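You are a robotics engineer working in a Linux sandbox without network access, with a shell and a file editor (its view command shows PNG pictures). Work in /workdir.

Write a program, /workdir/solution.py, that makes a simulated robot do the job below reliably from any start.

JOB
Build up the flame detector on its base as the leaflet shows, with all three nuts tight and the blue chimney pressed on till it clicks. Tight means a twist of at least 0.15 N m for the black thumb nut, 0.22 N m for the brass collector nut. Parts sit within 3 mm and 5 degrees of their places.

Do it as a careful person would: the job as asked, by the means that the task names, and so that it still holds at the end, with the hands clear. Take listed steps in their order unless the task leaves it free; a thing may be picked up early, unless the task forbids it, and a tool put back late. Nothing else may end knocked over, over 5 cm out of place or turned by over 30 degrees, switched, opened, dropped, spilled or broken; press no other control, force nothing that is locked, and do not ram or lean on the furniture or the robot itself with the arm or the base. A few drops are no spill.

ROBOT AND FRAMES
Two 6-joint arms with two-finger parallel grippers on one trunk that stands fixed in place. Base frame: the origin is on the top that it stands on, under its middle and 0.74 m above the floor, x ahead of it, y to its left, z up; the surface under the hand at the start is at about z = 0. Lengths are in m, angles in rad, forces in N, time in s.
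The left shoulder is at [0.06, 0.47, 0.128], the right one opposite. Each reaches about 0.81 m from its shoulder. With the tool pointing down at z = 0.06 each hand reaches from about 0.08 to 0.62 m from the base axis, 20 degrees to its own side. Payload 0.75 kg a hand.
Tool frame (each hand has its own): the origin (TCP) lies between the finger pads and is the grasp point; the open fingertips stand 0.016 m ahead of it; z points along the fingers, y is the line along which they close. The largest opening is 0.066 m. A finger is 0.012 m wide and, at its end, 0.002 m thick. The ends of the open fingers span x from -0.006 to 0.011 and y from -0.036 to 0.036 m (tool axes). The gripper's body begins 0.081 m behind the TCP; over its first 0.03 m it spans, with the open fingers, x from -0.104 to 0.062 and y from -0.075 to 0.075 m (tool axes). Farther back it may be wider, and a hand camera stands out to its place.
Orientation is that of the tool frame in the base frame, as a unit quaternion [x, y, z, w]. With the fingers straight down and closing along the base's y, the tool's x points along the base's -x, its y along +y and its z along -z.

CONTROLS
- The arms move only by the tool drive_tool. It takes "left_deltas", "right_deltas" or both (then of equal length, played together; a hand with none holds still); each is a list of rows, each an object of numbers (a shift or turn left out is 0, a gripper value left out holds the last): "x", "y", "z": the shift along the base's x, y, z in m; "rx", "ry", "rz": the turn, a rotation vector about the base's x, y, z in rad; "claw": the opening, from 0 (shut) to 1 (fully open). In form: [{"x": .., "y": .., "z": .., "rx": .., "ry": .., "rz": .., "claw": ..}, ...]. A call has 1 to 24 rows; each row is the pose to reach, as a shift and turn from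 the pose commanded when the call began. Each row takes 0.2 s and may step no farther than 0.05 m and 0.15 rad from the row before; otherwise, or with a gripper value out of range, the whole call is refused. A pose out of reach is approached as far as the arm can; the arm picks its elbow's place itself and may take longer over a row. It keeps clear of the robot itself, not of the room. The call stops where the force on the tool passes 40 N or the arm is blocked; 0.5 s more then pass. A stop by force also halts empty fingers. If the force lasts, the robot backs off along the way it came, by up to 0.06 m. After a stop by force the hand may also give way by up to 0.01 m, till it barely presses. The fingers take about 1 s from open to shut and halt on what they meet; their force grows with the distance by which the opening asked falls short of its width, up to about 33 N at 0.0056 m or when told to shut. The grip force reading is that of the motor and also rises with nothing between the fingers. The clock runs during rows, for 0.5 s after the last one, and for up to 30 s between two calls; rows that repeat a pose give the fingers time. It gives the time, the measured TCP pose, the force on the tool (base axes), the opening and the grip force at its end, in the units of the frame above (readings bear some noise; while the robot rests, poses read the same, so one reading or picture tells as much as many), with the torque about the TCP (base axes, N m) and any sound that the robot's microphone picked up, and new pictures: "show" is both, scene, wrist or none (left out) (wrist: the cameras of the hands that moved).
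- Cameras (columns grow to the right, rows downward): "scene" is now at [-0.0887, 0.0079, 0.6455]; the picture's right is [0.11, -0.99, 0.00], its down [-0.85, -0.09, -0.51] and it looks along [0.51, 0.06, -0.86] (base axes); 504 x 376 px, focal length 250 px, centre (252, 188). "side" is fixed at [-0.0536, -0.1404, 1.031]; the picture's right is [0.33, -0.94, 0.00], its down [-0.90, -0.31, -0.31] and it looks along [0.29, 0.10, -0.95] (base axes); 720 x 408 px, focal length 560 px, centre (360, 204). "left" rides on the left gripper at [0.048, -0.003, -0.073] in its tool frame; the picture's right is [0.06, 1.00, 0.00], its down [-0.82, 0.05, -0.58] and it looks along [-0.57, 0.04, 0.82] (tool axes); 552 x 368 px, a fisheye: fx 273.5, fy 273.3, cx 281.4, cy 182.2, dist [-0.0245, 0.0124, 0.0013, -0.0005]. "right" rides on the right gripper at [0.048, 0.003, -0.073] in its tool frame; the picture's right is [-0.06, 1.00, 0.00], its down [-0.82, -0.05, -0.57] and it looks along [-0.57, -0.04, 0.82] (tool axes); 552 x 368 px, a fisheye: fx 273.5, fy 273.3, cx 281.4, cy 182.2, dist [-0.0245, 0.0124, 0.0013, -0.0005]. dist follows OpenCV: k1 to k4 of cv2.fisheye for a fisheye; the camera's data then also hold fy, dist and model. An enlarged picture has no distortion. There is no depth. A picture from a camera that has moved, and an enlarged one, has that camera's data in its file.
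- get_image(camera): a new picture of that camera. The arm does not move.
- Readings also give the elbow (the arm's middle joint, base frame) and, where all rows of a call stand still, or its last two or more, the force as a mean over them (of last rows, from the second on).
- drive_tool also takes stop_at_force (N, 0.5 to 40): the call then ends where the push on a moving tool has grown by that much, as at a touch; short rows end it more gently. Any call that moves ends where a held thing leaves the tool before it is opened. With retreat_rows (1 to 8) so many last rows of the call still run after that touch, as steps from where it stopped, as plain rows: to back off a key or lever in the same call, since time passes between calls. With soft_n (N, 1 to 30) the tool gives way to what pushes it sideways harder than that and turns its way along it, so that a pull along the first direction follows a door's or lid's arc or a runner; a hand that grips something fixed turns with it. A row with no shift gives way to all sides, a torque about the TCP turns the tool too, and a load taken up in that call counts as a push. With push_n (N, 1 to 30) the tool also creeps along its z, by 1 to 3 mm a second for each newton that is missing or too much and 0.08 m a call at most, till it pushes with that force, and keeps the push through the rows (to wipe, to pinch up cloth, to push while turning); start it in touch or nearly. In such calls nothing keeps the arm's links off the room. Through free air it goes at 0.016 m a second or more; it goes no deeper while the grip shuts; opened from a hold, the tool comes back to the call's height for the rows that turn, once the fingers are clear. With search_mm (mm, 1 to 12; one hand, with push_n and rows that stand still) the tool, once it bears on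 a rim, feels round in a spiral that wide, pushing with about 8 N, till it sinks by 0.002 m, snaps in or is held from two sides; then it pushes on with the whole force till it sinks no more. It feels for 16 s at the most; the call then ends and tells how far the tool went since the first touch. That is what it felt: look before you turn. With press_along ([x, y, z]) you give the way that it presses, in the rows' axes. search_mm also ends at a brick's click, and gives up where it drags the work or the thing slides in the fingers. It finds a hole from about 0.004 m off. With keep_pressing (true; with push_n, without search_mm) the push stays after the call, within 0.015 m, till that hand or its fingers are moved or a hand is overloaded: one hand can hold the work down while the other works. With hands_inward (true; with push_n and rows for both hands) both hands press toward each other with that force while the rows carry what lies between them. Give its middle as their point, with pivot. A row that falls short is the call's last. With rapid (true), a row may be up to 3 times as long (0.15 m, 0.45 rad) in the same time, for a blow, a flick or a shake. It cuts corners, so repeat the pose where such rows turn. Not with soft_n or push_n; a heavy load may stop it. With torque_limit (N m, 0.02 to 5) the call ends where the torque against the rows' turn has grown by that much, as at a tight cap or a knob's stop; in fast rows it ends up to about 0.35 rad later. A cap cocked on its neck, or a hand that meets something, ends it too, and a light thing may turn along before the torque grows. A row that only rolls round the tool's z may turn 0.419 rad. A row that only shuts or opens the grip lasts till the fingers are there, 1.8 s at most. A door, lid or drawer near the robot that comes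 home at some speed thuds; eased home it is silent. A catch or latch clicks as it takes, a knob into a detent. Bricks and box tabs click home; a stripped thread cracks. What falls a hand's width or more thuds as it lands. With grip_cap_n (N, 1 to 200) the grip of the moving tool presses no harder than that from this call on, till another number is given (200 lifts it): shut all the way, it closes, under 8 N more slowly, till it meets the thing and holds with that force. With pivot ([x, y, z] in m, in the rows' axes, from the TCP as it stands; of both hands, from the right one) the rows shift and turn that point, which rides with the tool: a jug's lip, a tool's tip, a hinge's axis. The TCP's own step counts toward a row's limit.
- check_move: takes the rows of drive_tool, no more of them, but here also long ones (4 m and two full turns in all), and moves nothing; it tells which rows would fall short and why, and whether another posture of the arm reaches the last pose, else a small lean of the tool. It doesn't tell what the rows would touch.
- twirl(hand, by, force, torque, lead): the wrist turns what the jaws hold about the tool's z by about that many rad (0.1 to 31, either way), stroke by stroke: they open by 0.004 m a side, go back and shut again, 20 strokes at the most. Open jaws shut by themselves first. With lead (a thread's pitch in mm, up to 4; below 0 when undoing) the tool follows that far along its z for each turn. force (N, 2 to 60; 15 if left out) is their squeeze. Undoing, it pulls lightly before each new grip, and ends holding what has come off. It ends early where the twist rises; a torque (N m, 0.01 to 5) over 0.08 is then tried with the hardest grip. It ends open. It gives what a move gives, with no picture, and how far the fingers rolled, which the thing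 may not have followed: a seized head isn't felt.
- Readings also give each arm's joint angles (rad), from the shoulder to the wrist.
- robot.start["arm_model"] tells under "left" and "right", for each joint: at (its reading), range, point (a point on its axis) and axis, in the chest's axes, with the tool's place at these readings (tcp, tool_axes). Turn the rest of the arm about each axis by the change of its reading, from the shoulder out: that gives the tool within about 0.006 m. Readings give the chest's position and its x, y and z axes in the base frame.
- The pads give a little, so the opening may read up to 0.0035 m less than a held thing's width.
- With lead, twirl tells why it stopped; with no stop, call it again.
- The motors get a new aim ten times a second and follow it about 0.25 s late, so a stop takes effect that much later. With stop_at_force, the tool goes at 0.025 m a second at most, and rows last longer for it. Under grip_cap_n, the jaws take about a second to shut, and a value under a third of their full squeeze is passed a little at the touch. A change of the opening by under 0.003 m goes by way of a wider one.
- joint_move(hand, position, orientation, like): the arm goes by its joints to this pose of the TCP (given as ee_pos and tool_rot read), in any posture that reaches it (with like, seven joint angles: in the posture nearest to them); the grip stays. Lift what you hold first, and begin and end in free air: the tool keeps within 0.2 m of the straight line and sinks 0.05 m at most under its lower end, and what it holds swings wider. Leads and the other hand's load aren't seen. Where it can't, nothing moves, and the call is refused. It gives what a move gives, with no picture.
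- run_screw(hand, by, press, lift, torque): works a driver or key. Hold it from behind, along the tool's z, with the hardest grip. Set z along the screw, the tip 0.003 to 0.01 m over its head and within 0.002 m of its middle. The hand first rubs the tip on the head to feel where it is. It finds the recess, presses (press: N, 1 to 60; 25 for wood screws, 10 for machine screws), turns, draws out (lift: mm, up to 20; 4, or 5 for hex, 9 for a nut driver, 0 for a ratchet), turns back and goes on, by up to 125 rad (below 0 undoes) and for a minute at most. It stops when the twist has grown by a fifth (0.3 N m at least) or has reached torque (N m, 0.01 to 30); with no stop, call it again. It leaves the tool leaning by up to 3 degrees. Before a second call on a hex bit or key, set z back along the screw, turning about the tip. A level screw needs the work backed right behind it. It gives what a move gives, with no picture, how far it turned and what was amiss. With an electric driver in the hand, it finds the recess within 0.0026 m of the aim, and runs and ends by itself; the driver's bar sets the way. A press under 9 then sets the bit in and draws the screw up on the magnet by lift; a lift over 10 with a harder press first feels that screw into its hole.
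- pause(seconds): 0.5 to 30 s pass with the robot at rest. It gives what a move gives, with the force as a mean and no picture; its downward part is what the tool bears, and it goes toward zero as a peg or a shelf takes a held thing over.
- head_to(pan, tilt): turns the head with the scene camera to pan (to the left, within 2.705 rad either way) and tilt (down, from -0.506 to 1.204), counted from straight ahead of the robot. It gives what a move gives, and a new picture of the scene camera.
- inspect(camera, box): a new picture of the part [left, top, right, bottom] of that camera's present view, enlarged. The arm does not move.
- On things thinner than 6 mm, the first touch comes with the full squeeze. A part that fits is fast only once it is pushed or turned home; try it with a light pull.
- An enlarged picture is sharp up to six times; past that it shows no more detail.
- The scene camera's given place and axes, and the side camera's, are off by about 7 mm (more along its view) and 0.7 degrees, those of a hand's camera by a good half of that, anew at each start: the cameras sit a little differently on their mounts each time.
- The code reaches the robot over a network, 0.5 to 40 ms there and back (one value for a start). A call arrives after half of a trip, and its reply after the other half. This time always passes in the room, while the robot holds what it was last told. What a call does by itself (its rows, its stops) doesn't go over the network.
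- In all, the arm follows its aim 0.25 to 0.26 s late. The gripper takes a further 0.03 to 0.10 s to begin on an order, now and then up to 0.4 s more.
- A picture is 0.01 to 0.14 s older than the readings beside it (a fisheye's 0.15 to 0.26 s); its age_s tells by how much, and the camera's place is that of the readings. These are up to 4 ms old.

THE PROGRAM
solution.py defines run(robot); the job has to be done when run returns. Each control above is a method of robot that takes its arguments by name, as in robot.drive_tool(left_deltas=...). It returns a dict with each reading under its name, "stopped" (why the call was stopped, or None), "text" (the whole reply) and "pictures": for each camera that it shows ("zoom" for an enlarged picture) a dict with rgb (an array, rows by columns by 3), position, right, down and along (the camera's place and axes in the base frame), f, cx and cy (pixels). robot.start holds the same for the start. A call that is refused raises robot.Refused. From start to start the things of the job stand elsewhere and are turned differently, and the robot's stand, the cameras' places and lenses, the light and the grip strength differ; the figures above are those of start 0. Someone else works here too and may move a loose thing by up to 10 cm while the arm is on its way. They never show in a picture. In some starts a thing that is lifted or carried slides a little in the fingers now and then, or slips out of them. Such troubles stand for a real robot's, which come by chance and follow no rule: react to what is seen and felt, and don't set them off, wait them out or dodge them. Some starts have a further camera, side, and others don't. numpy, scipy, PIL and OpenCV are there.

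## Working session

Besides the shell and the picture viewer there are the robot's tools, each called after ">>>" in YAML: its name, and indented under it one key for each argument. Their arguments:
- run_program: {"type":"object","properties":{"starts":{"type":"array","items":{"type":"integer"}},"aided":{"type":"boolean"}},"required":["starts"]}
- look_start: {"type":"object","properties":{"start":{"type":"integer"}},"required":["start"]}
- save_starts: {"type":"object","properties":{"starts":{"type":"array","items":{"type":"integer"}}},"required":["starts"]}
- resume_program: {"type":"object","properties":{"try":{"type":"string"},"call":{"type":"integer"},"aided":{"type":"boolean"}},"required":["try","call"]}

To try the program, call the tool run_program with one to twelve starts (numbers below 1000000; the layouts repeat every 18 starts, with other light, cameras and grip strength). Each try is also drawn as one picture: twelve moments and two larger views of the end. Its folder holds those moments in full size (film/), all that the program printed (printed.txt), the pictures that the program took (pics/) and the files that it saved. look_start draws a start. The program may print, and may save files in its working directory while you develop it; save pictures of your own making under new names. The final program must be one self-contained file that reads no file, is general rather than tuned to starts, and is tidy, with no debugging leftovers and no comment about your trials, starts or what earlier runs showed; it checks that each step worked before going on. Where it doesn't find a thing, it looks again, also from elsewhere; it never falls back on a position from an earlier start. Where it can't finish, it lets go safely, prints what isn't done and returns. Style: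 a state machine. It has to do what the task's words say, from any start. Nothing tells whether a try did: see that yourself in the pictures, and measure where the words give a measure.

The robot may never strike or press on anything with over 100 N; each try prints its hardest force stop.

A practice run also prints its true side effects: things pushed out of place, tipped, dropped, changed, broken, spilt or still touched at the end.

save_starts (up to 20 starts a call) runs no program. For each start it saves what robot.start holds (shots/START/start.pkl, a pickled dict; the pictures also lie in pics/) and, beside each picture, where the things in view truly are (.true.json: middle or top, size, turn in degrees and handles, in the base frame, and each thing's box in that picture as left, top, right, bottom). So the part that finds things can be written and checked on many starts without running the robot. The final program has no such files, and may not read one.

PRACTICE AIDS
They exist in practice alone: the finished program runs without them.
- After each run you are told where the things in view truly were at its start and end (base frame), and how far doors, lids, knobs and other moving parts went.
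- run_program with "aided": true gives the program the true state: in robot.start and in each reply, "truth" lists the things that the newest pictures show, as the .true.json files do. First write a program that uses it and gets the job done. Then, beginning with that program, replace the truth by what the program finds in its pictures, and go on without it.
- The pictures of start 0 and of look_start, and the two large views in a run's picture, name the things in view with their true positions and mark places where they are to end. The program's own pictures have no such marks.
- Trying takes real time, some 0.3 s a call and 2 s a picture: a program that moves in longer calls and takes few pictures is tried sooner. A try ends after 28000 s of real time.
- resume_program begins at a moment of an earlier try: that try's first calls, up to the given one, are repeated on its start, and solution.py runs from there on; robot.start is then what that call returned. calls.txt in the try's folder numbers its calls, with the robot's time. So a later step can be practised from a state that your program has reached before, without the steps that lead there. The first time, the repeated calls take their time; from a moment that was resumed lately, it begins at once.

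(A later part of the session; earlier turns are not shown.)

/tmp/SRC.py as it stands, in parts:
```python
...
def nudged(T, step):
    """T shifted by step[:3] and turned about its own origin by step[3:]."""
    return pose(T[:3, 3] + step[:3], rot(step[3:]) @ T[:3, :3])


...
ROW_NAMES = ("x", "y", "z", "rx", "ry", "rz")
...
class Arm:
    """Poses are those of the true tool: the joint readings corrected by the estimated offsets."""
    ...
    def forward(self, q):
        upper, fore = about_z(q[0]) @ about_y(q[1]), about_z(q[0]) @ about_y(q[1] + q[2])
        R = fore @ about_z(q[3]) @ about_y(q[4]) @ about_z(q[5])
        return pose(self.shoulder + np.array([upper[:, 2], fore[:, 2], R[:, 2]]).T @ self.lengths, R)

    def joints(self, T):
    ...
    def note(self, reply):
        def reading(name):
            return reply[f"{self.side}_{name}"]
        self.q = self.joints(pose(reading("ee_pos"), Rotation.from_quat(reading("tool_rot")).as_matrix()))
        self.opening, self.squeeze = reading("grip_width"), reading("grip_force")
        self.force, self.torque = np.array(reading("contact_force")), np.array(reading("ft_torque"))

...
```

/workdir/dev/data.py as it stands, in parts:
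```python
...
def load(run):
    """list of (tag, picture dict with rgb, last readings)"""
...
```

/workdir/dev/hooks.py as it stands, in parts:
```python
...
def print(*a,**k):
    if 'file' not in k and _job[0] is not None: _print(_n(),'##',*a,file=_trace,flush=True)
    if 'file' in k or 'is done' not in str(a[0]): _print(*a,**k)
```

```bash
cd /workdir && awk '$1>=1346 && $1<=1578' runs/010_start11/trace.txt | sed -e "s/\['stopped in row.*the c\?'\]/STOP/" -e 's/base \[.*//' | cut -c1-175; python3 -c "
import cv2,numpy as np,glob
F=[f for f in sorted(glob.glob('runs/010_start11/*placed.jpg')) if 1380<int(f.split('/')[-1][:4])<1540]; print(F)
cv2.imwrite('/tmp/m.png',np.vstack([cv2.imread(f) for f in F[1:5]]))"
```

```text
1346 placed [0.63, 0.52] 0.56 p [ 8.6 47.9 47.7] tilt 1.1 TRUE [22. 43. 46.] yaw 138 tilt 0 
1346 ## Step 5 is done: the black thumb nut is in its place.
1346 == CHOOSE 5 left t 2237.1
1346 plan 2.6 right lean 0 tool [0.0, 0.0, -1.0] open 37 cpu 0.8
1346 plan 3.1 right lean 12 tool [-0.05, -0.2, -0.98] open 37 cpu 0.5
1349 exam white insulator 0.79 mid [ 308.4 -199.9   17.8] tilt 0 moved [0.4 0.1 1.8] err [0.4 1.1 1.8] tilt 0
1349 == PICK 5 right t 2248.5
1349 plan 2.6 right lean 0 tool [0.01, 0.0, -1.0] open 37 cpu 1.0
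1351 exam white insulator 0.67 mid [ 307.7 -201.    17.5] tilt 1 moved [-0.8 -1.1 -0.4] err [-0.3  0.   1.5] tilt 0
1354   settle calls 3 miss [0.3 0.3 0.2] [ 0.1  0.2 -0.2]
1355   push [  0.   -0.  -10.4] went [-0.1  0.8 -9.9] F [1.1 0.7 2.8] w 36.7 [] TRUE [  74. -241.    6.] yaw 98 tilt 0 
1357 == CARRY 5 right t 2266.8
1358 in hand 0.61 held [ 0.  -0.2 11.6] axis [ 0.6 -0.1] change [-1.7 -0.1 -2. ] [-0.1 -0.5 -0. ] w 20.6
1358 == INSERT 5 right t 2266.8
1364 obs [0.56, 0.41, (0.55, 0.47)] p [ 8.8  2.6 93.3] tilt 1.9 change [-0.1 -0.  -0. ] [ 0.1 -0.1  0. ] TRUE [ 8.  0. 92.] yaw -122 tilt 2 
1373   settle calls 9 miss [ 0.3  0.2 -0.3] [-0.1  0.1 -0.1]
1373   settle calls 0 miss [ 0.3  0.2 -0.3] [-0.1  0.1 -0.1]
1374   push [ 0.   0.  -9.3] went [-0.7  0.1 -8.4] F [1.8 3.  6.4] w 20.6 [] TRUE [-1.  0. 88.] yaw -122 tilt 0 
1378 obs [0.57, 0.42, (0.51, 0.5)] p [ 0.9 -0.3 88.9] tilt 1.1 change [-0.1 -0.1  0.1] [ 0.3 -0.2  0. ] TRUE [-1.  0. 88.] yaw -122 tilt 0 
1381 == CHECK 5 right t 2306.8
1385 placed [0.58, 0.43] 0.45 p [ 0.6 -0.3 90. ] tilt 0.9 TRUE [-1.  0. 88.] yaw -122 tilt 0 
1385 == PICK 5 right t 2306.8
1385 plan 2.8 left lean 0 tool [-0.01, 0.01, -1.0] open 37 cpu 1.9
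1390 exam white insulator 0.51 mid [232.3  40.4  98.3] tilt 0 moved [ 0.5 -0.3 -1.3] err [-0.7  0.4  0.3] tilt 0
1391   settle calls 1 miss [ 0.8  0.6 -0.3] [-0.   0.1 -0.3]
1392   push [ -0.1   0.1 -10.8] went [ -0.4   2.1 -11.1] F [ 0.6 -1.2  2.7] w 37.1 [] TRUE [-1.  0. 88.] yaw -122 tilt 0 
1394 == CARRY 5 left t 2329.6
1395 in hand 0.58 held [ 1.3  0.  11.6] axis [ 0.3 -0.4] change [-1.   0.1 -1.1] [-0.4 -0.2 -0. ] w 20.3
1395 == INSERT 5 left t 2329.6
1401 obs [0.59, 0.52, (0.58, 0.51)] p [  1.7  -0.1 110.9] tilt 1.2 change [-0. -0.  0.] [ 0.1 -0.   0. ] TRUE [ -1.   0. 109.] yaw 45 tilt 1 
1403   settle calls 2 miss [ 0.   0.4 -0.5] [0.  0.1 0.2]
1403   settle calls 0 miss [ 0.   0.4 -0.5] [0.  0.1 0.2]
1404   push [ 0.1 -0.1 -9.5] went [-0.2  0.8 -7.6] F [ 1.5 -1.6  7.6] w 20.3 [] TRUE [-1.  1. 88.] yaw 45 tilt 1 
1408 obs [0.59, 0.54, (0.53, 0.52)] p [ 0.5  0.2 89.6] tilt 0.1 change [-0.   0.  -0.1] [-0. -0. -0.] TRUE [-1.  1. 88.] yaw 45 tilt 1 
1411 == CHECK 5 left t 2354.5
1415 placed [0.63, 0.54] 0.53 p [ 0.6  0.8 89.4] tilt 0.6 TRUE [-1.  1. 88.] yaw 43 tilt 0 
1415 ## Step 6 is done: the white insulator is in its place.
1415 == CHOOSE 6 left t 2354.5
1415 plan 0.0 left lean 0 tool [0.0, 0.0, -1.0] open 27 cpu 0.1
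1417 exam collector tube 0.73 mid [330.7  67.3  33. ] tilt 0 moved [-1.3  1.3  0. ] err [-1.3  1.3  0. ] tilt 0
1417 == PICK 6 left t 2361.4
1417 plan 0.0 left lean 0 tool [0.01, -0.0, -1.0] open 27 cpu 0.1
1419 exam collector tube 0.75 mid [330.9  67.5  33. ] tilt 0 moved [ 0.1  0.2 -0. ] err [-1.1  1.5  0. ] tilt 0
1421   settle calls 2 miss [ 0.4  0.6 -0.8] [-0.   0.1 -0. ]
1422   push [  0.    0.  -25.9] went [  1.5   0.1 -27.1] F [ 1.4 -1.6  1.7] w 27.0 [] TRUE [98.  26.  -3.8] yaw -129 tilt 0 
1424 == CARRY 6 left t 2377.9
1425 in hand 0.72 held [3.  0.1 6.6] axis [0.4 0.6] change [-0.1 -0.5 -0.2] [ 0.6 -0.   0. ] w 10.4
1425 == INSERT 6 left t 2377.9
1430 obs [0.64, 0.54, (0.62, 0.53)] p [  7.7  -4.  129.7] tilt 1.9 change [ 0.4  0.1 -0.9] [-0.1 -0.  -0. ] TRUE [  4.   -4.  127.2] yaw -146 tilt 2 
1433   settle calls 3 miss [ 0.4  0.1 -0.9] [-0.5  0.1  0.1]
1433   settle calls 0 miss [ 0.4  0.1 -0.9] [-0.5  0.1  0.1]
1434   push [  0.5  -0.2 -42.9] went [  1.7   0.  -39.4] F [-0.7  2.   0.5] w 10.4 STOP TRUE [ 0.   1.  62.2] yaw -146 tilt 1 
1438 obs [0.62, 0.54, (0.56, 0.52)] p [ 1.9  1.1 63.3] tilt 0.6 change [-0.6  0.2  0.7] [-0.2 -0.2 -0. ] TRUE [ 0.   1.  62.2] yaw -146 tilt 1 
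1443 obs [0.62, 0.53, (0.65, 0.46)] p [  1.    1.6 103.8] tilt 1.9 change [ 0.1 -0.   0.2] [0.  0.2 0. ] TRUE [ -1.    1.  106.2] yaw -146 tilt 2 
1445   settle calls 2 miss [ 0.5 -0.1 -0.1] [-0.1 -0.1 -0.2]
1454   settle calls 9 miss [-1.3 -2.  -1.1] [-0.1  0.3 -0.1]
1455   push [  0.5  -0.3 -43.1] went [-0.2 -0.2 -4.8] F [-2.1  4.8 -1.2] w 10.4 STOP TRUE [  0.    4.  100.2] yaw -143 tilt 2 
1456   push [  0.4  -0.3 -38.4] went [ 1.1 -2.4 -1.2] F [-0.4  0.4  0.9] w 10.4 STOP TRUE [ 1.   1.  99.2] yaw -143 tilt 2 
1460 obs [0.62, 0.53, (0.62, 0.44)] p [  2.4   2.1 100.9] tilt 1.9 change [1.4 0.4 1. ] [-0.5  1.6  0. ] TRUE [ 1.   1.  99.2] yaw -143 tilt 2 
1465 obs [0.62, 0.54, (0.64, 0.46)] p [  0.3   4.8 114.6] tilt 2.8 change [ 0.1 -0.  -0. ] [ 0.   0.1 -0. ] TRUE [ -1.    4.  117.2] yaw -143 tilt 2 
1474   settle calls 9 miss [-0.2 -0.3  0.5] [ 0.1  0.  -0.3]
1474   settle calls 0 miss [-0.2 -0.3  0.5] [ 0.1  0.  -0.3]
1475   push [  0.6  -0.3 -41.5] went [  1.2  -0.8 -40.4] F [ 0.2 -0.7  2.2] w 10.4 [] TRUE [ 0.   2.  65.2] yaw -142 tilt 1 
1479 obs [0.61, 0.53, (0.56, 0.49)] p [ 1.4  1.  66.3] tilt 0.6 change [-0.4 -0.  -0.3] [ 0.1 -0.4 -0. ] TRUE [ 0.   2.  65.2] yaw -142 tilt 1 
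1482 == CHECK 6 left t 2467.6
1486 placed [0.65, 0.53] 0.29 p [ 1.1  1.7 63.8] tilt 0.7 TRUE [ 0.   1.  62.2] yaw -142 tilt 0 
1491 placed [0.59, 0.53] 0.55 p [ 0.9  1.3 63.5] tilt 0.5 TRUE [ 0.   1.  62.2] yaw -142 tilt 0 
1491 ## Step 7 is done: the collector tube is in its place.
1491 == CHOOSE 7 left t 2474.0
1491 plan 0.8 right lean 12 tool [-0.05, -0.2, -0.98] open 37 cpu 0.1
1494 exam white insulator 0.76 mid [ 114.7 -315.7    7.9] tilt 0 moved [0.7 0.3 1.9] err [0.7 0.3 1.9] tilt 0
1494 == PICK 7 right t 2484.3
1494 plan 0.8 right lean 12 tool [-0.14, -0.15, -0.98] open 37 cpu 0.2
1496 exam white insulator 0.61 mid [ 114.9 -315.4    7.7] tilt 1 moved [ 0.3  0.3 -0.2] err [0.9 0.6 1.7] tilt 0
1499   settle calls 3 miss [-0.   0.3 -0.8] [-0.2 -0.1  0.2]
1500   push [  0.  -0. -12.] went [ -0.1   0.9 -13. ] F [0.6 1.  2.5] w 37.1 [] TRUE [-120. -356.   -4.] yaw -164 tilt 0 
1502 == CARRY 7 right t 2502.0
1503 in hand 0.52 held [ 2.2 -0.2 12.4] axis [11.9  0.3] change [-0.4 -0.2  0.3] [ 0.3 -0.1  0.1] w 20.4
1503 == INSERT 7 right t 2502.0
1509 obs [0.57, 0.42, (0.54, 0.47)] p [ 12.1   5.8 127.9] tilt 1.3 change [-0.1 -0.   0.1] [0.2 0.  0.1] TRUE [ 12.   2. 127.] yaw -54 tilt 2 
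1514   settle calls 5 miss [0.3 0.3 0.4] [ 0.3  0.  -0.2]
1514   settle calls 0 miss [0.3 0.3 0.4] [ 0.3  0.  -0.2]
1515   push [  0.    0.  -29.1] went [ -1.3  -0.6 -27.5] F [2.  9.3 2. ] w 20.2 [] TRUE [ -1.   1. 102.] yaw -54 tilt 0 
1519 obs [0.56, 0.42, (0.41, 0.43)] p [ -0.6   0.7 102.6] tilt 0.3 change [-0.1 -0.   0.1] [0.1 0.  0.1] TRUE [ -1.   1. 102.] yaw -54 tilt 0 
1522 == CHECK 7 right t 2534.1
1526 placed [0.59, 0.38] 0.28 p [  0.9   1.5 103.8] tilt 2.1 TRUE [ -2.   1. 102.] yaw -54 tilt 0 
1531 placed [0.57, 0.4] 0.54 p [  0.8   0.1 103. ] tilt 1.1 TRUE [ -2.   1. 102.] yaw -54 tilt 0 
1531 ## Step 8 is done: the white insulator is in its place.
1531 == CHOOSE 8 right t 2543.8
1531 plan 0.1 left lean 0 tool [0.0, 0.0, -1.0] open 53 cpu 0.2
1536 exam brass collector nut 0.69 mid [222.8 -62.5  16.5] tilt 0 moved [-3.2 -1.5 -0.5] err [-0.2  0.5 -0.5] tilt 0
1536 == PICK 8 left t 2560.5
1536 plan 0.1 left lean 0 tool [-0.0, -0.0, -1.0] open 53 cpu 0.2
1538 exam brass collector nut 0.71 mid [223.5 -62.9  17.6] tilt 0 moved [ 0.7 -0.5  1.2] err [0.5 0.1 0.6] tilt 0
1538   settle calls 0 miss [-0.  -0.3 -2.1] [ 0.1 -0.7  0.4]
1539   push [ -0.    0.  -22.2] went [  0.6   0.2 -21.3] F [ 0.5 -1.6  2.2] w 52.9 [] TRUE [ -11. -103.   -4.] yaw 46 tilt 0 
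1541 == CARRY 8 left t 2573.5
1542 in hand 0.74 held [-1.2 -0.   6.9] axis [ 0.4 -0.6] change [-0.9  0.2 -2.9] [-0.6 -0.7 -0. ] w 37.3
1542 == INSERT 8 left t 2573.5
1548 obs [0.62, 0.51, (0.67, 0.5)] p [  7.2  -6.  160. ] tilt 1.3 change [-0.   0.   0.1] [ 0. -0.  0.] TRUE [  2.  -6. 159.] yaw 89 tilt 2 
1557   settle calls 9 miss [ 0.7 -0.6 -0.7] [0.1 0.3 0.1]
1561 obs [0.61, 0.52, (0.61, 0.57)] p [ -0.2   0.5 101. ] tilt 0.5 change [ 0.  -0.  -0.1] [0.  0.1 0. ] TRUE [ -2.   1. 100.] yaw 89 tilt 1 
1570   settle calls 9 miss [-1.3  1.5  0.3] [-0.1 -0.2  0.3]
1571   push [  0.1  -0.1 -11.1] went [ -0.9   1.5 -10.4] F [-1.   1.6 -1.3] w 37.3 STOP TRUE [-1.  0. 88.] yaw 88 tilt 0 
1575 obs [0.6, 0.51, (0.57, 0.5)] p [ 0.6  0.2 89.6] tilt 0.7 change [-0.  -0.1  0.3] [0.3 0.2 0. ] TRUE [-1.  0. 88.] yaw 88 tilt 0 
1578 == CHECK 8 left t 2659.8
['runs/010_start11/1385_placed.jpg', 'runs/010_start11/1415_placed.jpg', 'runs/010_start11/1486_placed.jpg', 'runs/010_start11/1491_placed.jpg', 'runs/010_start11/1526_placed.jpg', 'runs/010_start11/1531_placed.jpg']
```

View /tmp/m.png

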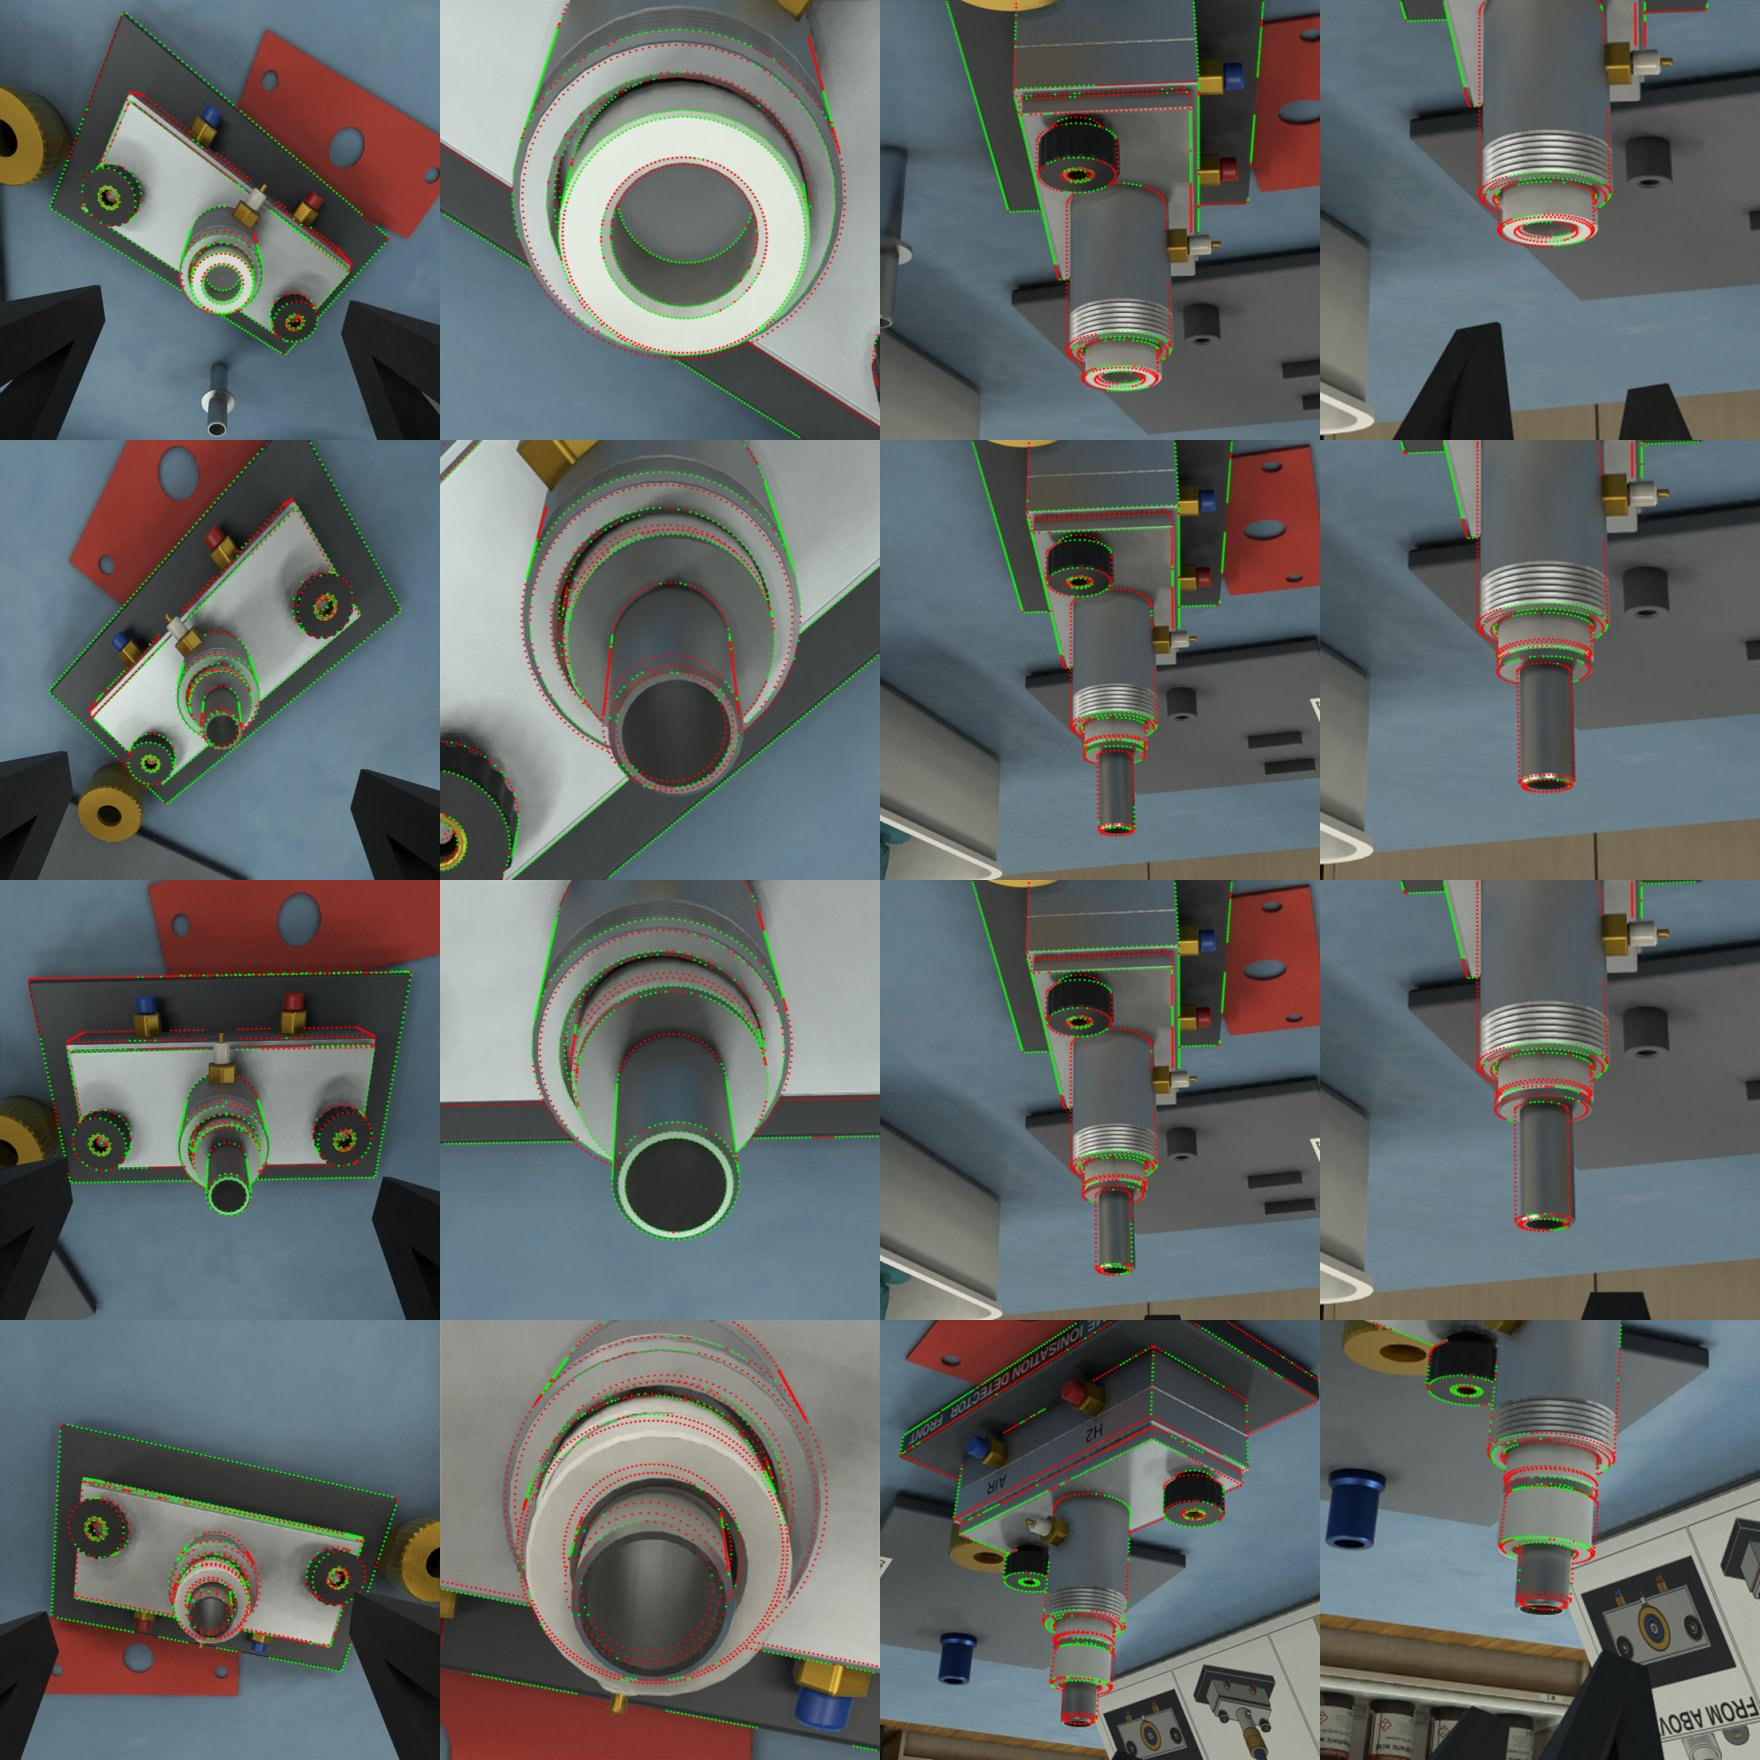

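```bash
cd /workdir && cat > /tmp/t3.py <<'E'
import pickle,numpy as np
np.set_printoptions(precision=1,suppress=True,linewidth=250)
L=pickle.load(open('runs/010_start11/log.pkl','rb'))
for a,b,s in ((49,57,'right'),(109,115,'left'),(1364,1373,'right'),(1445,1454,'left'),(1465,1474,'left'),(1548,1557,'left'),(1561,1570,'left')):
    P=np.array([L[i][2][s+'_ee_pos'] for i in range(a+1,b+1)])*1000; ref=np.median(P,0)
    print(a,s,'rows',len(L[b][1][s+'_deltas']),'dt %.1f'%(L[b][2]['t']-L[b-1][2]['t']))
    for i,p in zip(range(a+1,b+1),P):
        r=L[i][1][s+'_deltas']; print('   cmd',np.array([r[-1][k] for k in 'xyz'])*1000,'pos',p-ref,'q',(np.array(L[i][2][s+'_joint angles'] if s+'_joint angles' in L[i][2] else 0)-np.array(L[b][2].get(s+'_joint angles',0)))*1000)
r=L[1454][1]['left_deltas']
for x in r: print(np.array([x[k] for k in ('x','y','z','rx','ry','rz')])*1000)
E
python3 /tmp/t3.py
```

```text
49 right rows 9 dt 2.4
   cmd [ -4.3  -1.3 -23.6] pos [-0.3 -0.1  1.7] q [ 0. -5.  0.  2.  1.  0. -6.]
   cmd [ 0.7  0.1 -1.8] pos [1.7 1.6 0.4] q [ -2.   7.   0. -14.   1.   7.   3.]
   cmd [-1.3 -1.6 -0.5] pos [-1.  -1.1 -0.6] q [ 2. -5.  0. 11.  1. -4.  0.]
   cmd [1.4 1.1 0.5] pos [ 0.5  0.8 -1.1] q [ 0.  2.  0.  0.  0. -6.  1.]
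   cmd [-0.1 -0.8  1. ] pos [ 1.4 -0.7  1.4] q [-4. -1.  0. -3.  1.  7. -2.]
   cmd [-1.   0.7 -1.6] pos [-0.3  0.9  0.2] q [ 2.  2.  0. -3. -2.  1.  1.]
   cmd [ 0.7 -0.9 -0.4] pos [-0.3 -0.7 -0.4] q [ 0. -3.  0.  7.  3. -4. -2.]
   cmd [0.7 0.7 0.2] pos [ 0.3  0.1 -0.2] q [0. 0. 0. 0. 0. 0. 0.]
109 left rows 11 dt 2.8
   cmd [ -1.7   1.8 -23.5] pos [-2.  -0.2 -0.2] q [ 2.  0.  0. -3.  5.  9. -3.]
   cmd [1.9 0.2 0.6] pos [ 0.3 -0.4  0.2] q [ 0. -1.  0.  0. -2. -2.  4.]
   cmd [-0.4  0.3  0.2] pos [ 0.   0.5 -0.5] q [-3.  0.  0. -1.  5.  5. -3.]
   cmd [-0.1 -0.6  0.9] pos [2.4 0.4 1.1] q [-5.  0.  0. -8.  0.  9. -7.]
   cmd [-2.5 -0.5 -0.7] pos [-2.4 -1.4  0.4] q [ 4. -1.  0. -1.  7.  0.  5.]
   cmd [ 2.3  1.3 -0. ] pos [ 0.   0.2 -0.6] q [0. 0. 0. 0. 0. 0. 0.]
1364 right rows 9 dt 2.3
   cmd [-8.9 -0.5  3.7] pos [-5.4  0.6  9.3] q [  8. -18.   0.   0.   5.   5.  -6.]
   cmd [  5.6  -0.6 -10. ] pos [1.2 0.9 1.1] q [-2.  1.  0. -7. -2.  0.  5.]
   cmd [-1.  -0.9 -1.8] pos [-0.1 -0.5 -2.7] q [ 0.  1.  0.  5. -3. -3.  3.]
   cmd [0.3 0.5 2. ] pos [1.2 0.7 1. ] q [ -4.   3.   0. -12.   3.   5.  -2.]
   cmd [-1.  -0.7 -1.7] pos [ 0.  -1.4  0. ] q [-2. -2.  0.  2.  2.  4.  1.]
   cmd [ 0.2  1.4 -0.7] pos [-0.7 -0.8 -2.8] q [ 0.  0.  0.  9.  0. -5.  5.]
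   cmd [0.9 0.8 2.1] pos [1.3 1.5 2. ] q [ -2.  10.   0. -25.  -2.  14.  -6.]
   cmd [-1.1 -1.5 -2.7] pos [ 0.   0.  -3.4] q [-2.  8.  0. -5.  2.  5.  8.]
   cmd [0.2 0.  2.7] pos [-0.1 -0.2 -0.5] q [0. 0. 0. 0. 0. 0. 0.]
1445 left rows 9 dt 2.3
   cmd [ 0.3  0.  -0.1] pos [-0.6  0.6 -0.3] q [ 3.  0.  0.  3.  0. -6.  0.]
   cmd [ 0.8 -1.   0.1] pos [-0.6 -2.5  0. ] q [ 3.  9.  0. -9.  5. -4.  7.]
   cmd [ 0.8  2.1 -0.2] pos [ 1.   1.1 -0.2] q [ 0.  5.  0. -2.  0.  1. -1.]
   cmd [-0.8 -1.5 -0. ] pos [1.4 0.  1.1] q [-2.  4.  0. -5.  7. -2. -3.]
   cmd [-1.2 -0.4 -1.3] pos [-0.9 -0.6 -1.3] q [ 3.  5.  0.  0.  4. -7.  7.]
   cmd [1.1 0.2 1.1] pos [ 0.  -1.7  0.9] q [  3.  11.   0. -16.   4.   5.   2.]
   cmd [ 0.2  1.3 -1.1] pos [1.  0.4 0.3] q [-2.  5.  0. -4.  7.  0. -5.]
   cmd [-0.8 -0.8 -0.5] pos [-0.3 -0.9 -2.1] q [ 2.  7.  0.  0.  7. -9. -1.]
   cmd [0.5 0.5 1.9] pos [1.3 1.5 0.9] q [0. 0. 0. 0. 0. 0. 0.]
1465 left rows 9 dt 2.4
   cmd [ -1.4  -1.  -11.2] pos [ 0.3 -2.1  6.2] q [  0.  -5.   0. -12.   6.   3.  -6.]
   cmd [-0.5  1.8 -6.3] pos [-2.1  1.1 -1.8] q [ 2. -5.  0. 10.  4. -5. -4.]
   cmd [ 1.9 -1.4  1.7] pos [ 0.4 -1.1  0.9] q [  0.   4.   0. -10.   2.   7.  -7.]
   cmd [-0.6  0.8 -1. ] pos [-0.5  0.6  0.3] q [ 2. -2.  0.  0. -1.  2. -6.]
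   cmd [ 0.3 -0.9 -0.4] pos [ 0.5 -1.8  0. ] q [  0.   5.   0. -10.   4.   3.  -7.]
   cmd [-0.7  1.5 -0.1] pos [-1.  -1.1  1.3] q [  2.   4.   0. -10.   4.   9.   0.]
   cmd [ 0.8  0.8 -1.4] pos [ 0.8  0.6 -0.1] q [-2. -3.  0.  5.  2. -5. -6.]
   cmd [-1.  -0.9  0. ] pos [-1.3  0.  -1.5] q [ 3. -2.  0.  5. -1. -2. -9.]
   cmd [ 1.1 -0.3  1.4] pos [ 0.   0.1 -0.6] q [0. 0. 0. 0. 0. 0. 0.]
1548 left rows 14 dt 3.4
   cmd [ -2.6   7.2 -59.7] pos [ 1.8  2.3 -0.4] q [-5.  1.  0.  2.  2.  1. -4.]
   cmd [-1.1 -2.1  0.4] pos [-1.8 -1.7  1.3] q [  3.   7.   0. -12.   2.   5.   5.]
   cmd [ 2.5  1.9 -1.3] pos [ 3.   0.  -1.6] q [ -7.  12.   0. -11.   4.   5.  -7.]
   cmd [-2.3  0.2  1.6] pos [-0.9 -0.1  1.3] q [-2.  5.  0. -9.  9.  8.  2.]
   cmd [ 1.6  0.3 -1.3] pos [2.3 2.  0. ] q [ -7.   1.   0.   0.   0.   1. -12.]
   cmd [-1.6 -1.8  0. ] pos [-0.2 -1.9 -0.5] q [ -2.  12.   0. -12.   7.   3.   9.]
   cmd [0.9 2.1 0.5] pos [1.4 2.  0.9] q [-7.  1.  0. -2.  4.  3. -7.]
   cmd [-0.7 -1.8 -0.9] pos [ 0.  -0.5 -0.7] q [-2.  8.  0. -9.  5.  7.  0.]
   cmd [0.7 0.7 0.7] pos [-0.2  0.8  0.7] q [0. 0. 0. 0. 0. 0. 0.]
1561 left rows 14 dt 3.4
   cmd [ 1.1 -0.8 -0.5] pos [ 2.2 -2.  -0.7] q [ 0.  1.  0.  0.  0. -4.  4.]
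   cmd [-2.2  1.9  1. ] pos [-0.6  0.5  1.6] q [  3. -14.   0.  14.  -3.  -5.   6.]
   cmd [ 0.6 -0.6 -1.3] pos [-0.8  0.6  0.5] q [  2. -14.   0.  19.   5.  -9.  13.]
   cmd [ 0.8 -0.7 -0.2] pos [ 0.  -0.7  0. ] q [  3. -11.   0.  15.  -3. -12.   7.]
   cmd [-0.   0.6  0.3] pos [0.8 0.1 0.9] q [ 3. -7.  0.  7. -5. -2. 13.]
   cmd [-0.8 -0.2 -0.6] pos [-1.1  0.1 -0.6] q [  3. -11.   0.  17.  -2. -11.  11.]
   cmd [ 1.1 -0.2  0.9] pos [ 1.8 -0.1  1. ] q [ 0. -4.  0.  3. -3.  2.  6.]
   cmd [-1.8  0.  -0.7] pos [-3.1  0.  -0.1] q [ 10. -14.   0.  22.  -5. -14.  20.]
   cmd [ 3.1 -0.1  0.4] pos [ 1.4 -1.6  0. ] q [0. 0. 0. 0. 0. 0. 0.]
[ -6.   -0.4  18.6 -22.    0.9   4.6]
[-12.   -0.9  37.2 -43.9   2.3   8.6]
[-12.   -0.9  37.2 -43.9   2.3   8.6]
[ -8.1  -0.8  26.6 -30.1   0.5   6.9]
[ -4.4  -0.4  16.  -16.3  -1.1   4.9]
[-1.3  0.1  7.2 -4.8 -2.3  3. ]
[ 0.5  0.5  1.9  2.1 -3.   1.9]
[ 0.5  0.5  1.9  2.1 -3.   1.9]
[ 0.5  0.5  1.9  2.1 -3.   1.9]
```

```bash
cd /workdir && cat > dev/lagfit.py <<'E'
exec(open('/workdir/dev/lib.py').read())
def lags(run,side):
    L=pickle.load(open(f'/workdir/runs/{run}/log.pkl','rb'))
    class R: pass
    r=R(); r.start=dict(L[0][2]); r.start['pictures']={s:dict(p,rgb=np.zeros((2,2,3))) for s,p in r.start['pictures'].items()}
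    a=Arm(r,side); cmd=a.tool; out=[]; way=np.zeros(6); ext=a.q.copy()
    for i,(n,kw,rep) in enumerate(L):
        if n=='joint_move' and kw['hand']==side: break
        if n!='drive_tool' or side+'_deltas' not in kw or 'refused' in rep: continue
        rows=kw[side+'_deltas']; q0=a.q; a.note(rep)
        Q=[a.joints(cmd)]+[a.joints(nudged(cmd,np.array([x.get(k,0) for k in ROW_NAMES]))) for x in rows]
        cmd=nudged(cmd,np.array([rows[-1].get(k,0) for k in ROW_NAMES]))
        if rep['stopped']: cmd=a.tool; way[:]=0; continue
        # play operator: travel since last reversal
        run_=np.zeros(6)
        for j in range(6):
            d=np.diff([q[j] for q in Q]); d=d[abs(d)>2e-4]
            if len(d):
                s=np.sign(d[-1]); k=len(d)
                while k and np.sign(d[k-1])==s: k-=1
                run_[j]=d[k:].sum()
        out.append(dict(i=i,q=a.q,lag=a.joints(cmd)-a.q,run=run_,opt=[k for k in kw if 'deltas' not in k],F=a.force,sq=a.squeeze))
    return a,out
if __name__=='__main__':
  for run in sys.argv[1:]:
    for side in('left','right'):
        a,o=lags(run,side); o=[x for x in o if not x['opt']]
        if len(o)<10: continue
        print(run,side,len(o))
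        for j in range(6):
            s=[x for x in o if abs(x['run'][j])>(0.044 if j==1 else 0.015)]
            q=np.array([x['q'] for x in s]); d=np.sign([x['run'][j] for x in s]); y=np.array([x['lag'][j] for x in s])*1000
            T=np.array([a.forward(x) for x in q]); g=np.hypot(*(T[:,:2,3]-a.shoulder[:2]).T) if j==1 else np.sin(q[:,1]+q[:,2]) if j==2 else T[:,:2,2].sum(1)*0
            A=np.c_[np.ones(len(y)),d,g-g.mean(),d*(g-g.mean())]; c=np.linalg.lstsq(A,y,rcond=None)[0]; res=y-A@c
            print('  j',j,'n',len(y),'up',(d>0).sum(),'coef',c,'res rms %.1f mad %.1f'%(res.std(),1.48*np.median(abs(res))),'g %.2f+-%.2f'%(g.mean(),g.std()))
E
python3 dev/lagfit.py 010_start11 009_start0 009_start1 009_start21 009_start3 007_start9 007_start14
```

```text
010_start11 left 462
  j 0 n 305 up 298 coef [8.3 4.8 0.  0. ] res rms 43.6 mad 17.3 g 0.00+-0.00
  j 1 n 274 up 252 coef [  80.9   21.6   10.3 -246.1] res rms 318.0 mad 135.2 g 0.43+-0.10
  j 2 n 352 up 275 coef [ -15.8   17.7 -279.8  192.1] res rms 64.9 mad 20.5 g 0.97+-0.04
  j 3 n 322 up 312 coef [ 325.7 -299.1    0.     0. ] res rms 285.6 mad 38.3 g 0.00+-0.00
  j 4 n 408 up 75 coef [ 23.9 -18.    0.    0. ] res rms 108.9 mad 72.5 g 0.00+-0.00
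  j 5 n 375 up 347 coef [109.4 -89.1   0.    0. ] res rms 142.5 mad 28.9 g 0.00+-0.00
010_start11 right 364
  j 0 n 307 up 297 coef [1.  2.4 0.  0. ] res rms 9.2 mad 5.2 g 0.00+-0.00
  j 1 n 251 up 229 coef [ -4.9  19.7 -89.3  46.4] res rms 11.2 mad 7.3 g 0.47+-0.09
  j 2 n 340 up 294 coef [ 7.4  4.7 47.   1.6] res rms 15.4 mad 11.5 g 0.95+-0.06
  j 3 n 295 up 235 coef [-3.5  3.3  0.   0. ] res rms 12.3 mad 9.0 g 0.00+-0.00
  j 4 n 348 up 46 coef [-10.5   2.4   0.    0. ] res rms 13.1 mad 11.8 g 0.00+-0.00
  j 5 n 325 up 314 coef [0.7 4.1 0.  0. ] res rms 13.4 mad 9.5 g 0.00+-0.00
009_start0 left 132
  j 0 n 67 up 66 coef [-3.7 -0.7  0.   0. ] res rms 1.8 mad 1.6 g 0.00+-0.00
  j 1 n 67 up 66 coef [   9.     7.8 -227.5 -227.2] res rms 2.3 mad 2.4 g 0.45+-0.03
  j 2 n 67 up 66 coef [ -5.6   5.7 402.9 403.2] res rms 2.9 mad 2.5 g 0.97+-0.00
  j 3 n 65 up 65 coef [9.8 9.8 0.  0. ] res rms 2.2 mad 2.5 g 0.00+-0.00
  j 4 n 67 up 2 coef [-9.1  0.1  0.   0. ] res rms 3.2 mad 4.0 g 0.00+-0.00
  j 5 n 67 up 67 coef [-3.8 -3.8  0.   0. ] res rms 3.3 mad 3.5 g 0.00+-0.00
009_start1 right 132
  j 0 n 67 up 66 coef [6.7 1.  0.  0. ] res rms 1.2 mad 1.4 g 0.00+-0.00
  j 1 n 67 up 66 coef [  2.6   5.6 114.  113.2] res rms 2.6 mad 3.0 g 0.47+-0.03
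  j 2 n 67 up 66 coef [ -9.    8.3 451.5 451.8] res rms 2.5 mad 2.7 g 0.98+-0.00
  j 3 n 65 up 65 coef [-6.2 -6.2  0.   0. ] res rms 1.9 mad 2.1 g 0.00+-0.00
  j 4 n 67 up 2 coef [-5. -1.  0.  0.] res rms 3.6 mad 4.2 g 0.00+-0.00
  j 5 n 67 up 65 coef [7.5 4.9 0.  0. ] res rms 2.8 mad 2.6 g 0.00+-0.00
009_start21 left 51
  j 0 n 33 up 31 coef [-2.6 -4.   0.   0. ] res rms 8.8 mad 4.0 g 0.00+-0.00
  j 1 n 33 up 25 coef [ -0.3  15.6 -98.2  49.6] res rms 7.3 mad 6.8 g 0.36+-0.11
  j 2 n 40 up 32 coef [  0.6   6.9 -89.1  14.5] res rms 10.3 mad 10.9 g 0.93+-0.07
  j 3 n 27 up 27 coef [9.7 9.7 0.  0. ] res rms 13.2 mad 7.4 g 0.00+-0.00
  j 4 n 45 up 11 coef [-17.    1.8   0.    0. ] res rms 18.1 mad 21.1 g 0.00+-0.00
  j 5 n 34 up 29 coef [-8.  -3.5  0.   0. ] res rms 15.6 mad 9.7 g 0.00+-0.00
009_start21 right 78
  j 0 n 50 up 48 coef [ 7.8 -1.8  0.   0. ] res rms 3.9 mad 3.9 g 0.00+-0.00
  j 1 n 43 up 32 coef [   5.4   11.5 -102.7    5.1] res rms 6.5 mad 5.7 g 0.37+-0.10
  j 2 n 66 up 53 coef [-9.6  7.  -5.3 -0.9] res rms 9.9 mad 12.0 g 0.93+-0.08
  j 3 n 47 up 46 coef [-4.6  0.9  0.   0. ] res rms 6.2 mad 7.2 g 0.00+-0.00
  j 4 n 70 up 13 coef [-3.8  3.8  0.   0. ] res rms 10.3 mad 9.2 g 0.00+-0.00
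  j 5 n 50 up 39 coef [5.  2.6 0.  0. ] res rms 6.0 mad 6.4 g 0.00+-0.00
009_start3 left 62
  j 0 n 41 up 38 coef [-5.2 -0.7  0.   0. ] res rms 8.7 mad 4.1 g 0.00+-0.00
  j 1 n 40 up 30 coef [  4.5  11.6 -65.6  -0.8] res rms 5.5 mad 4.3 g 0.39+-0.10
  j 2 n 49 up 40 coef [ -3.    8.2 -11.7  11.1] res rms 9.9 mad 10.6 g 0.93+-0.06
  j 3 n 37 up 34 coef [18.  -1.1  0.   0. ] res rms 14.6 mad 8.1 g 0.00+-0.00
  j 4 n 56 up 12 coef [-17.9   2.8   0.    0. ] res rms 14.0 mad 16.8 g 0.00+-0.00
  j 5 n 42 up 32 coef [-11.6   2.2   0.    0. ] res rms 15.7 mad 6.4 g 0.00+-0.00
009_start3 right 115
  j 0 n 66 up 61 coef [-7.3  5.7  0.   0. ] res rms 10.4 mad 7.0 g 0.00+-0.00
  j 1 n 53 up 39 coef [  -0.7   13.9 -109.1   23.4] res rms 5.6 mad 5.9 g 0.35+-0.12
  j 2 n 93 up 75 coef [ 6.4  8.  50.7 11.9] res rms 9.9 mad 8.4 g 0.94+-0.08
  j 3 n 60 up 59 coef [-1.8 10.2  0.   0. ] res rms 14.5 mad 15.7 g 0.00+-0.00
  j 4 n 98 up 20 coef [-10.4   3.6   0.    0. ] res rms 10.7 mad 9.5 g 0.00+-0.00
  j 5 n 67 up 57 coef [-4.5  1.3  0.   0. ] res rms 15.1 mad 13.6 g 0.00+-0.00
007_start9 left 72
  j 0 n 40 up 38 coef [ 1.8 -1.1  0.   0. ] res rms 8.7 mad 10.8 g 0.00+-0.00
  j 1 n 42 up 34 coef [ -2.6  11.5 -87.4  11.2] res rms 12.4 mad 12.8 g 0.38+-0.10
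  j 2 n 52 up 43 coef [  7.4   4.   96.8 -24.8] res rms 17.9 mad 19.2 g 0.93+-0.06
  j 3 n 37 up 35 coef [0.9 5.6 0.  0. ] res rms 17.6 mad 23.0 g 0.00+-0.00
  j 4 n 58 up 11 coef [-13.7   3.9   0.    0. ] res rms 20.1 mad 24.2 g 0.00+-0.00
  j 5 n 41 up 37 coef [-5.7  2.   0.   0. ] res rms 15.5 mad 18.6 g 0.00+-0.00
007_start14 left 73
  j 0 n 42 up 41 coef [ 2.5 -2.2  0.   0. ] res rms 8.7 mad 8.1 g 0.00+-0.00
  j 1 n 43 up 35 coef [  1.   11.4 -48.1   6. ] res rms 9.1 mad 3.9 g 0.36+-0.09
  j 2 n 53 up 45 coef [ 2.5  5.3 27.1 -8. ] res rms 8.4 mad 8.1 g 0.91+-0.07
  j 3 n 39 up 37 coef [ 6.3 -2.   0.   0. ] res rms 15.4 mad 18.2 g 0.00+-0.00
  j 4 n 59 up 10 coef [-9.5  2.7  0.   0. ] res rms 11.0 mad 12.1 g 0.00+-0.00
  j 5 n 43 up 40 coef [ 0.2 -0.6  0.   0. ] res rms 15.2 mad 13.1 g 0.00+-0.00
```

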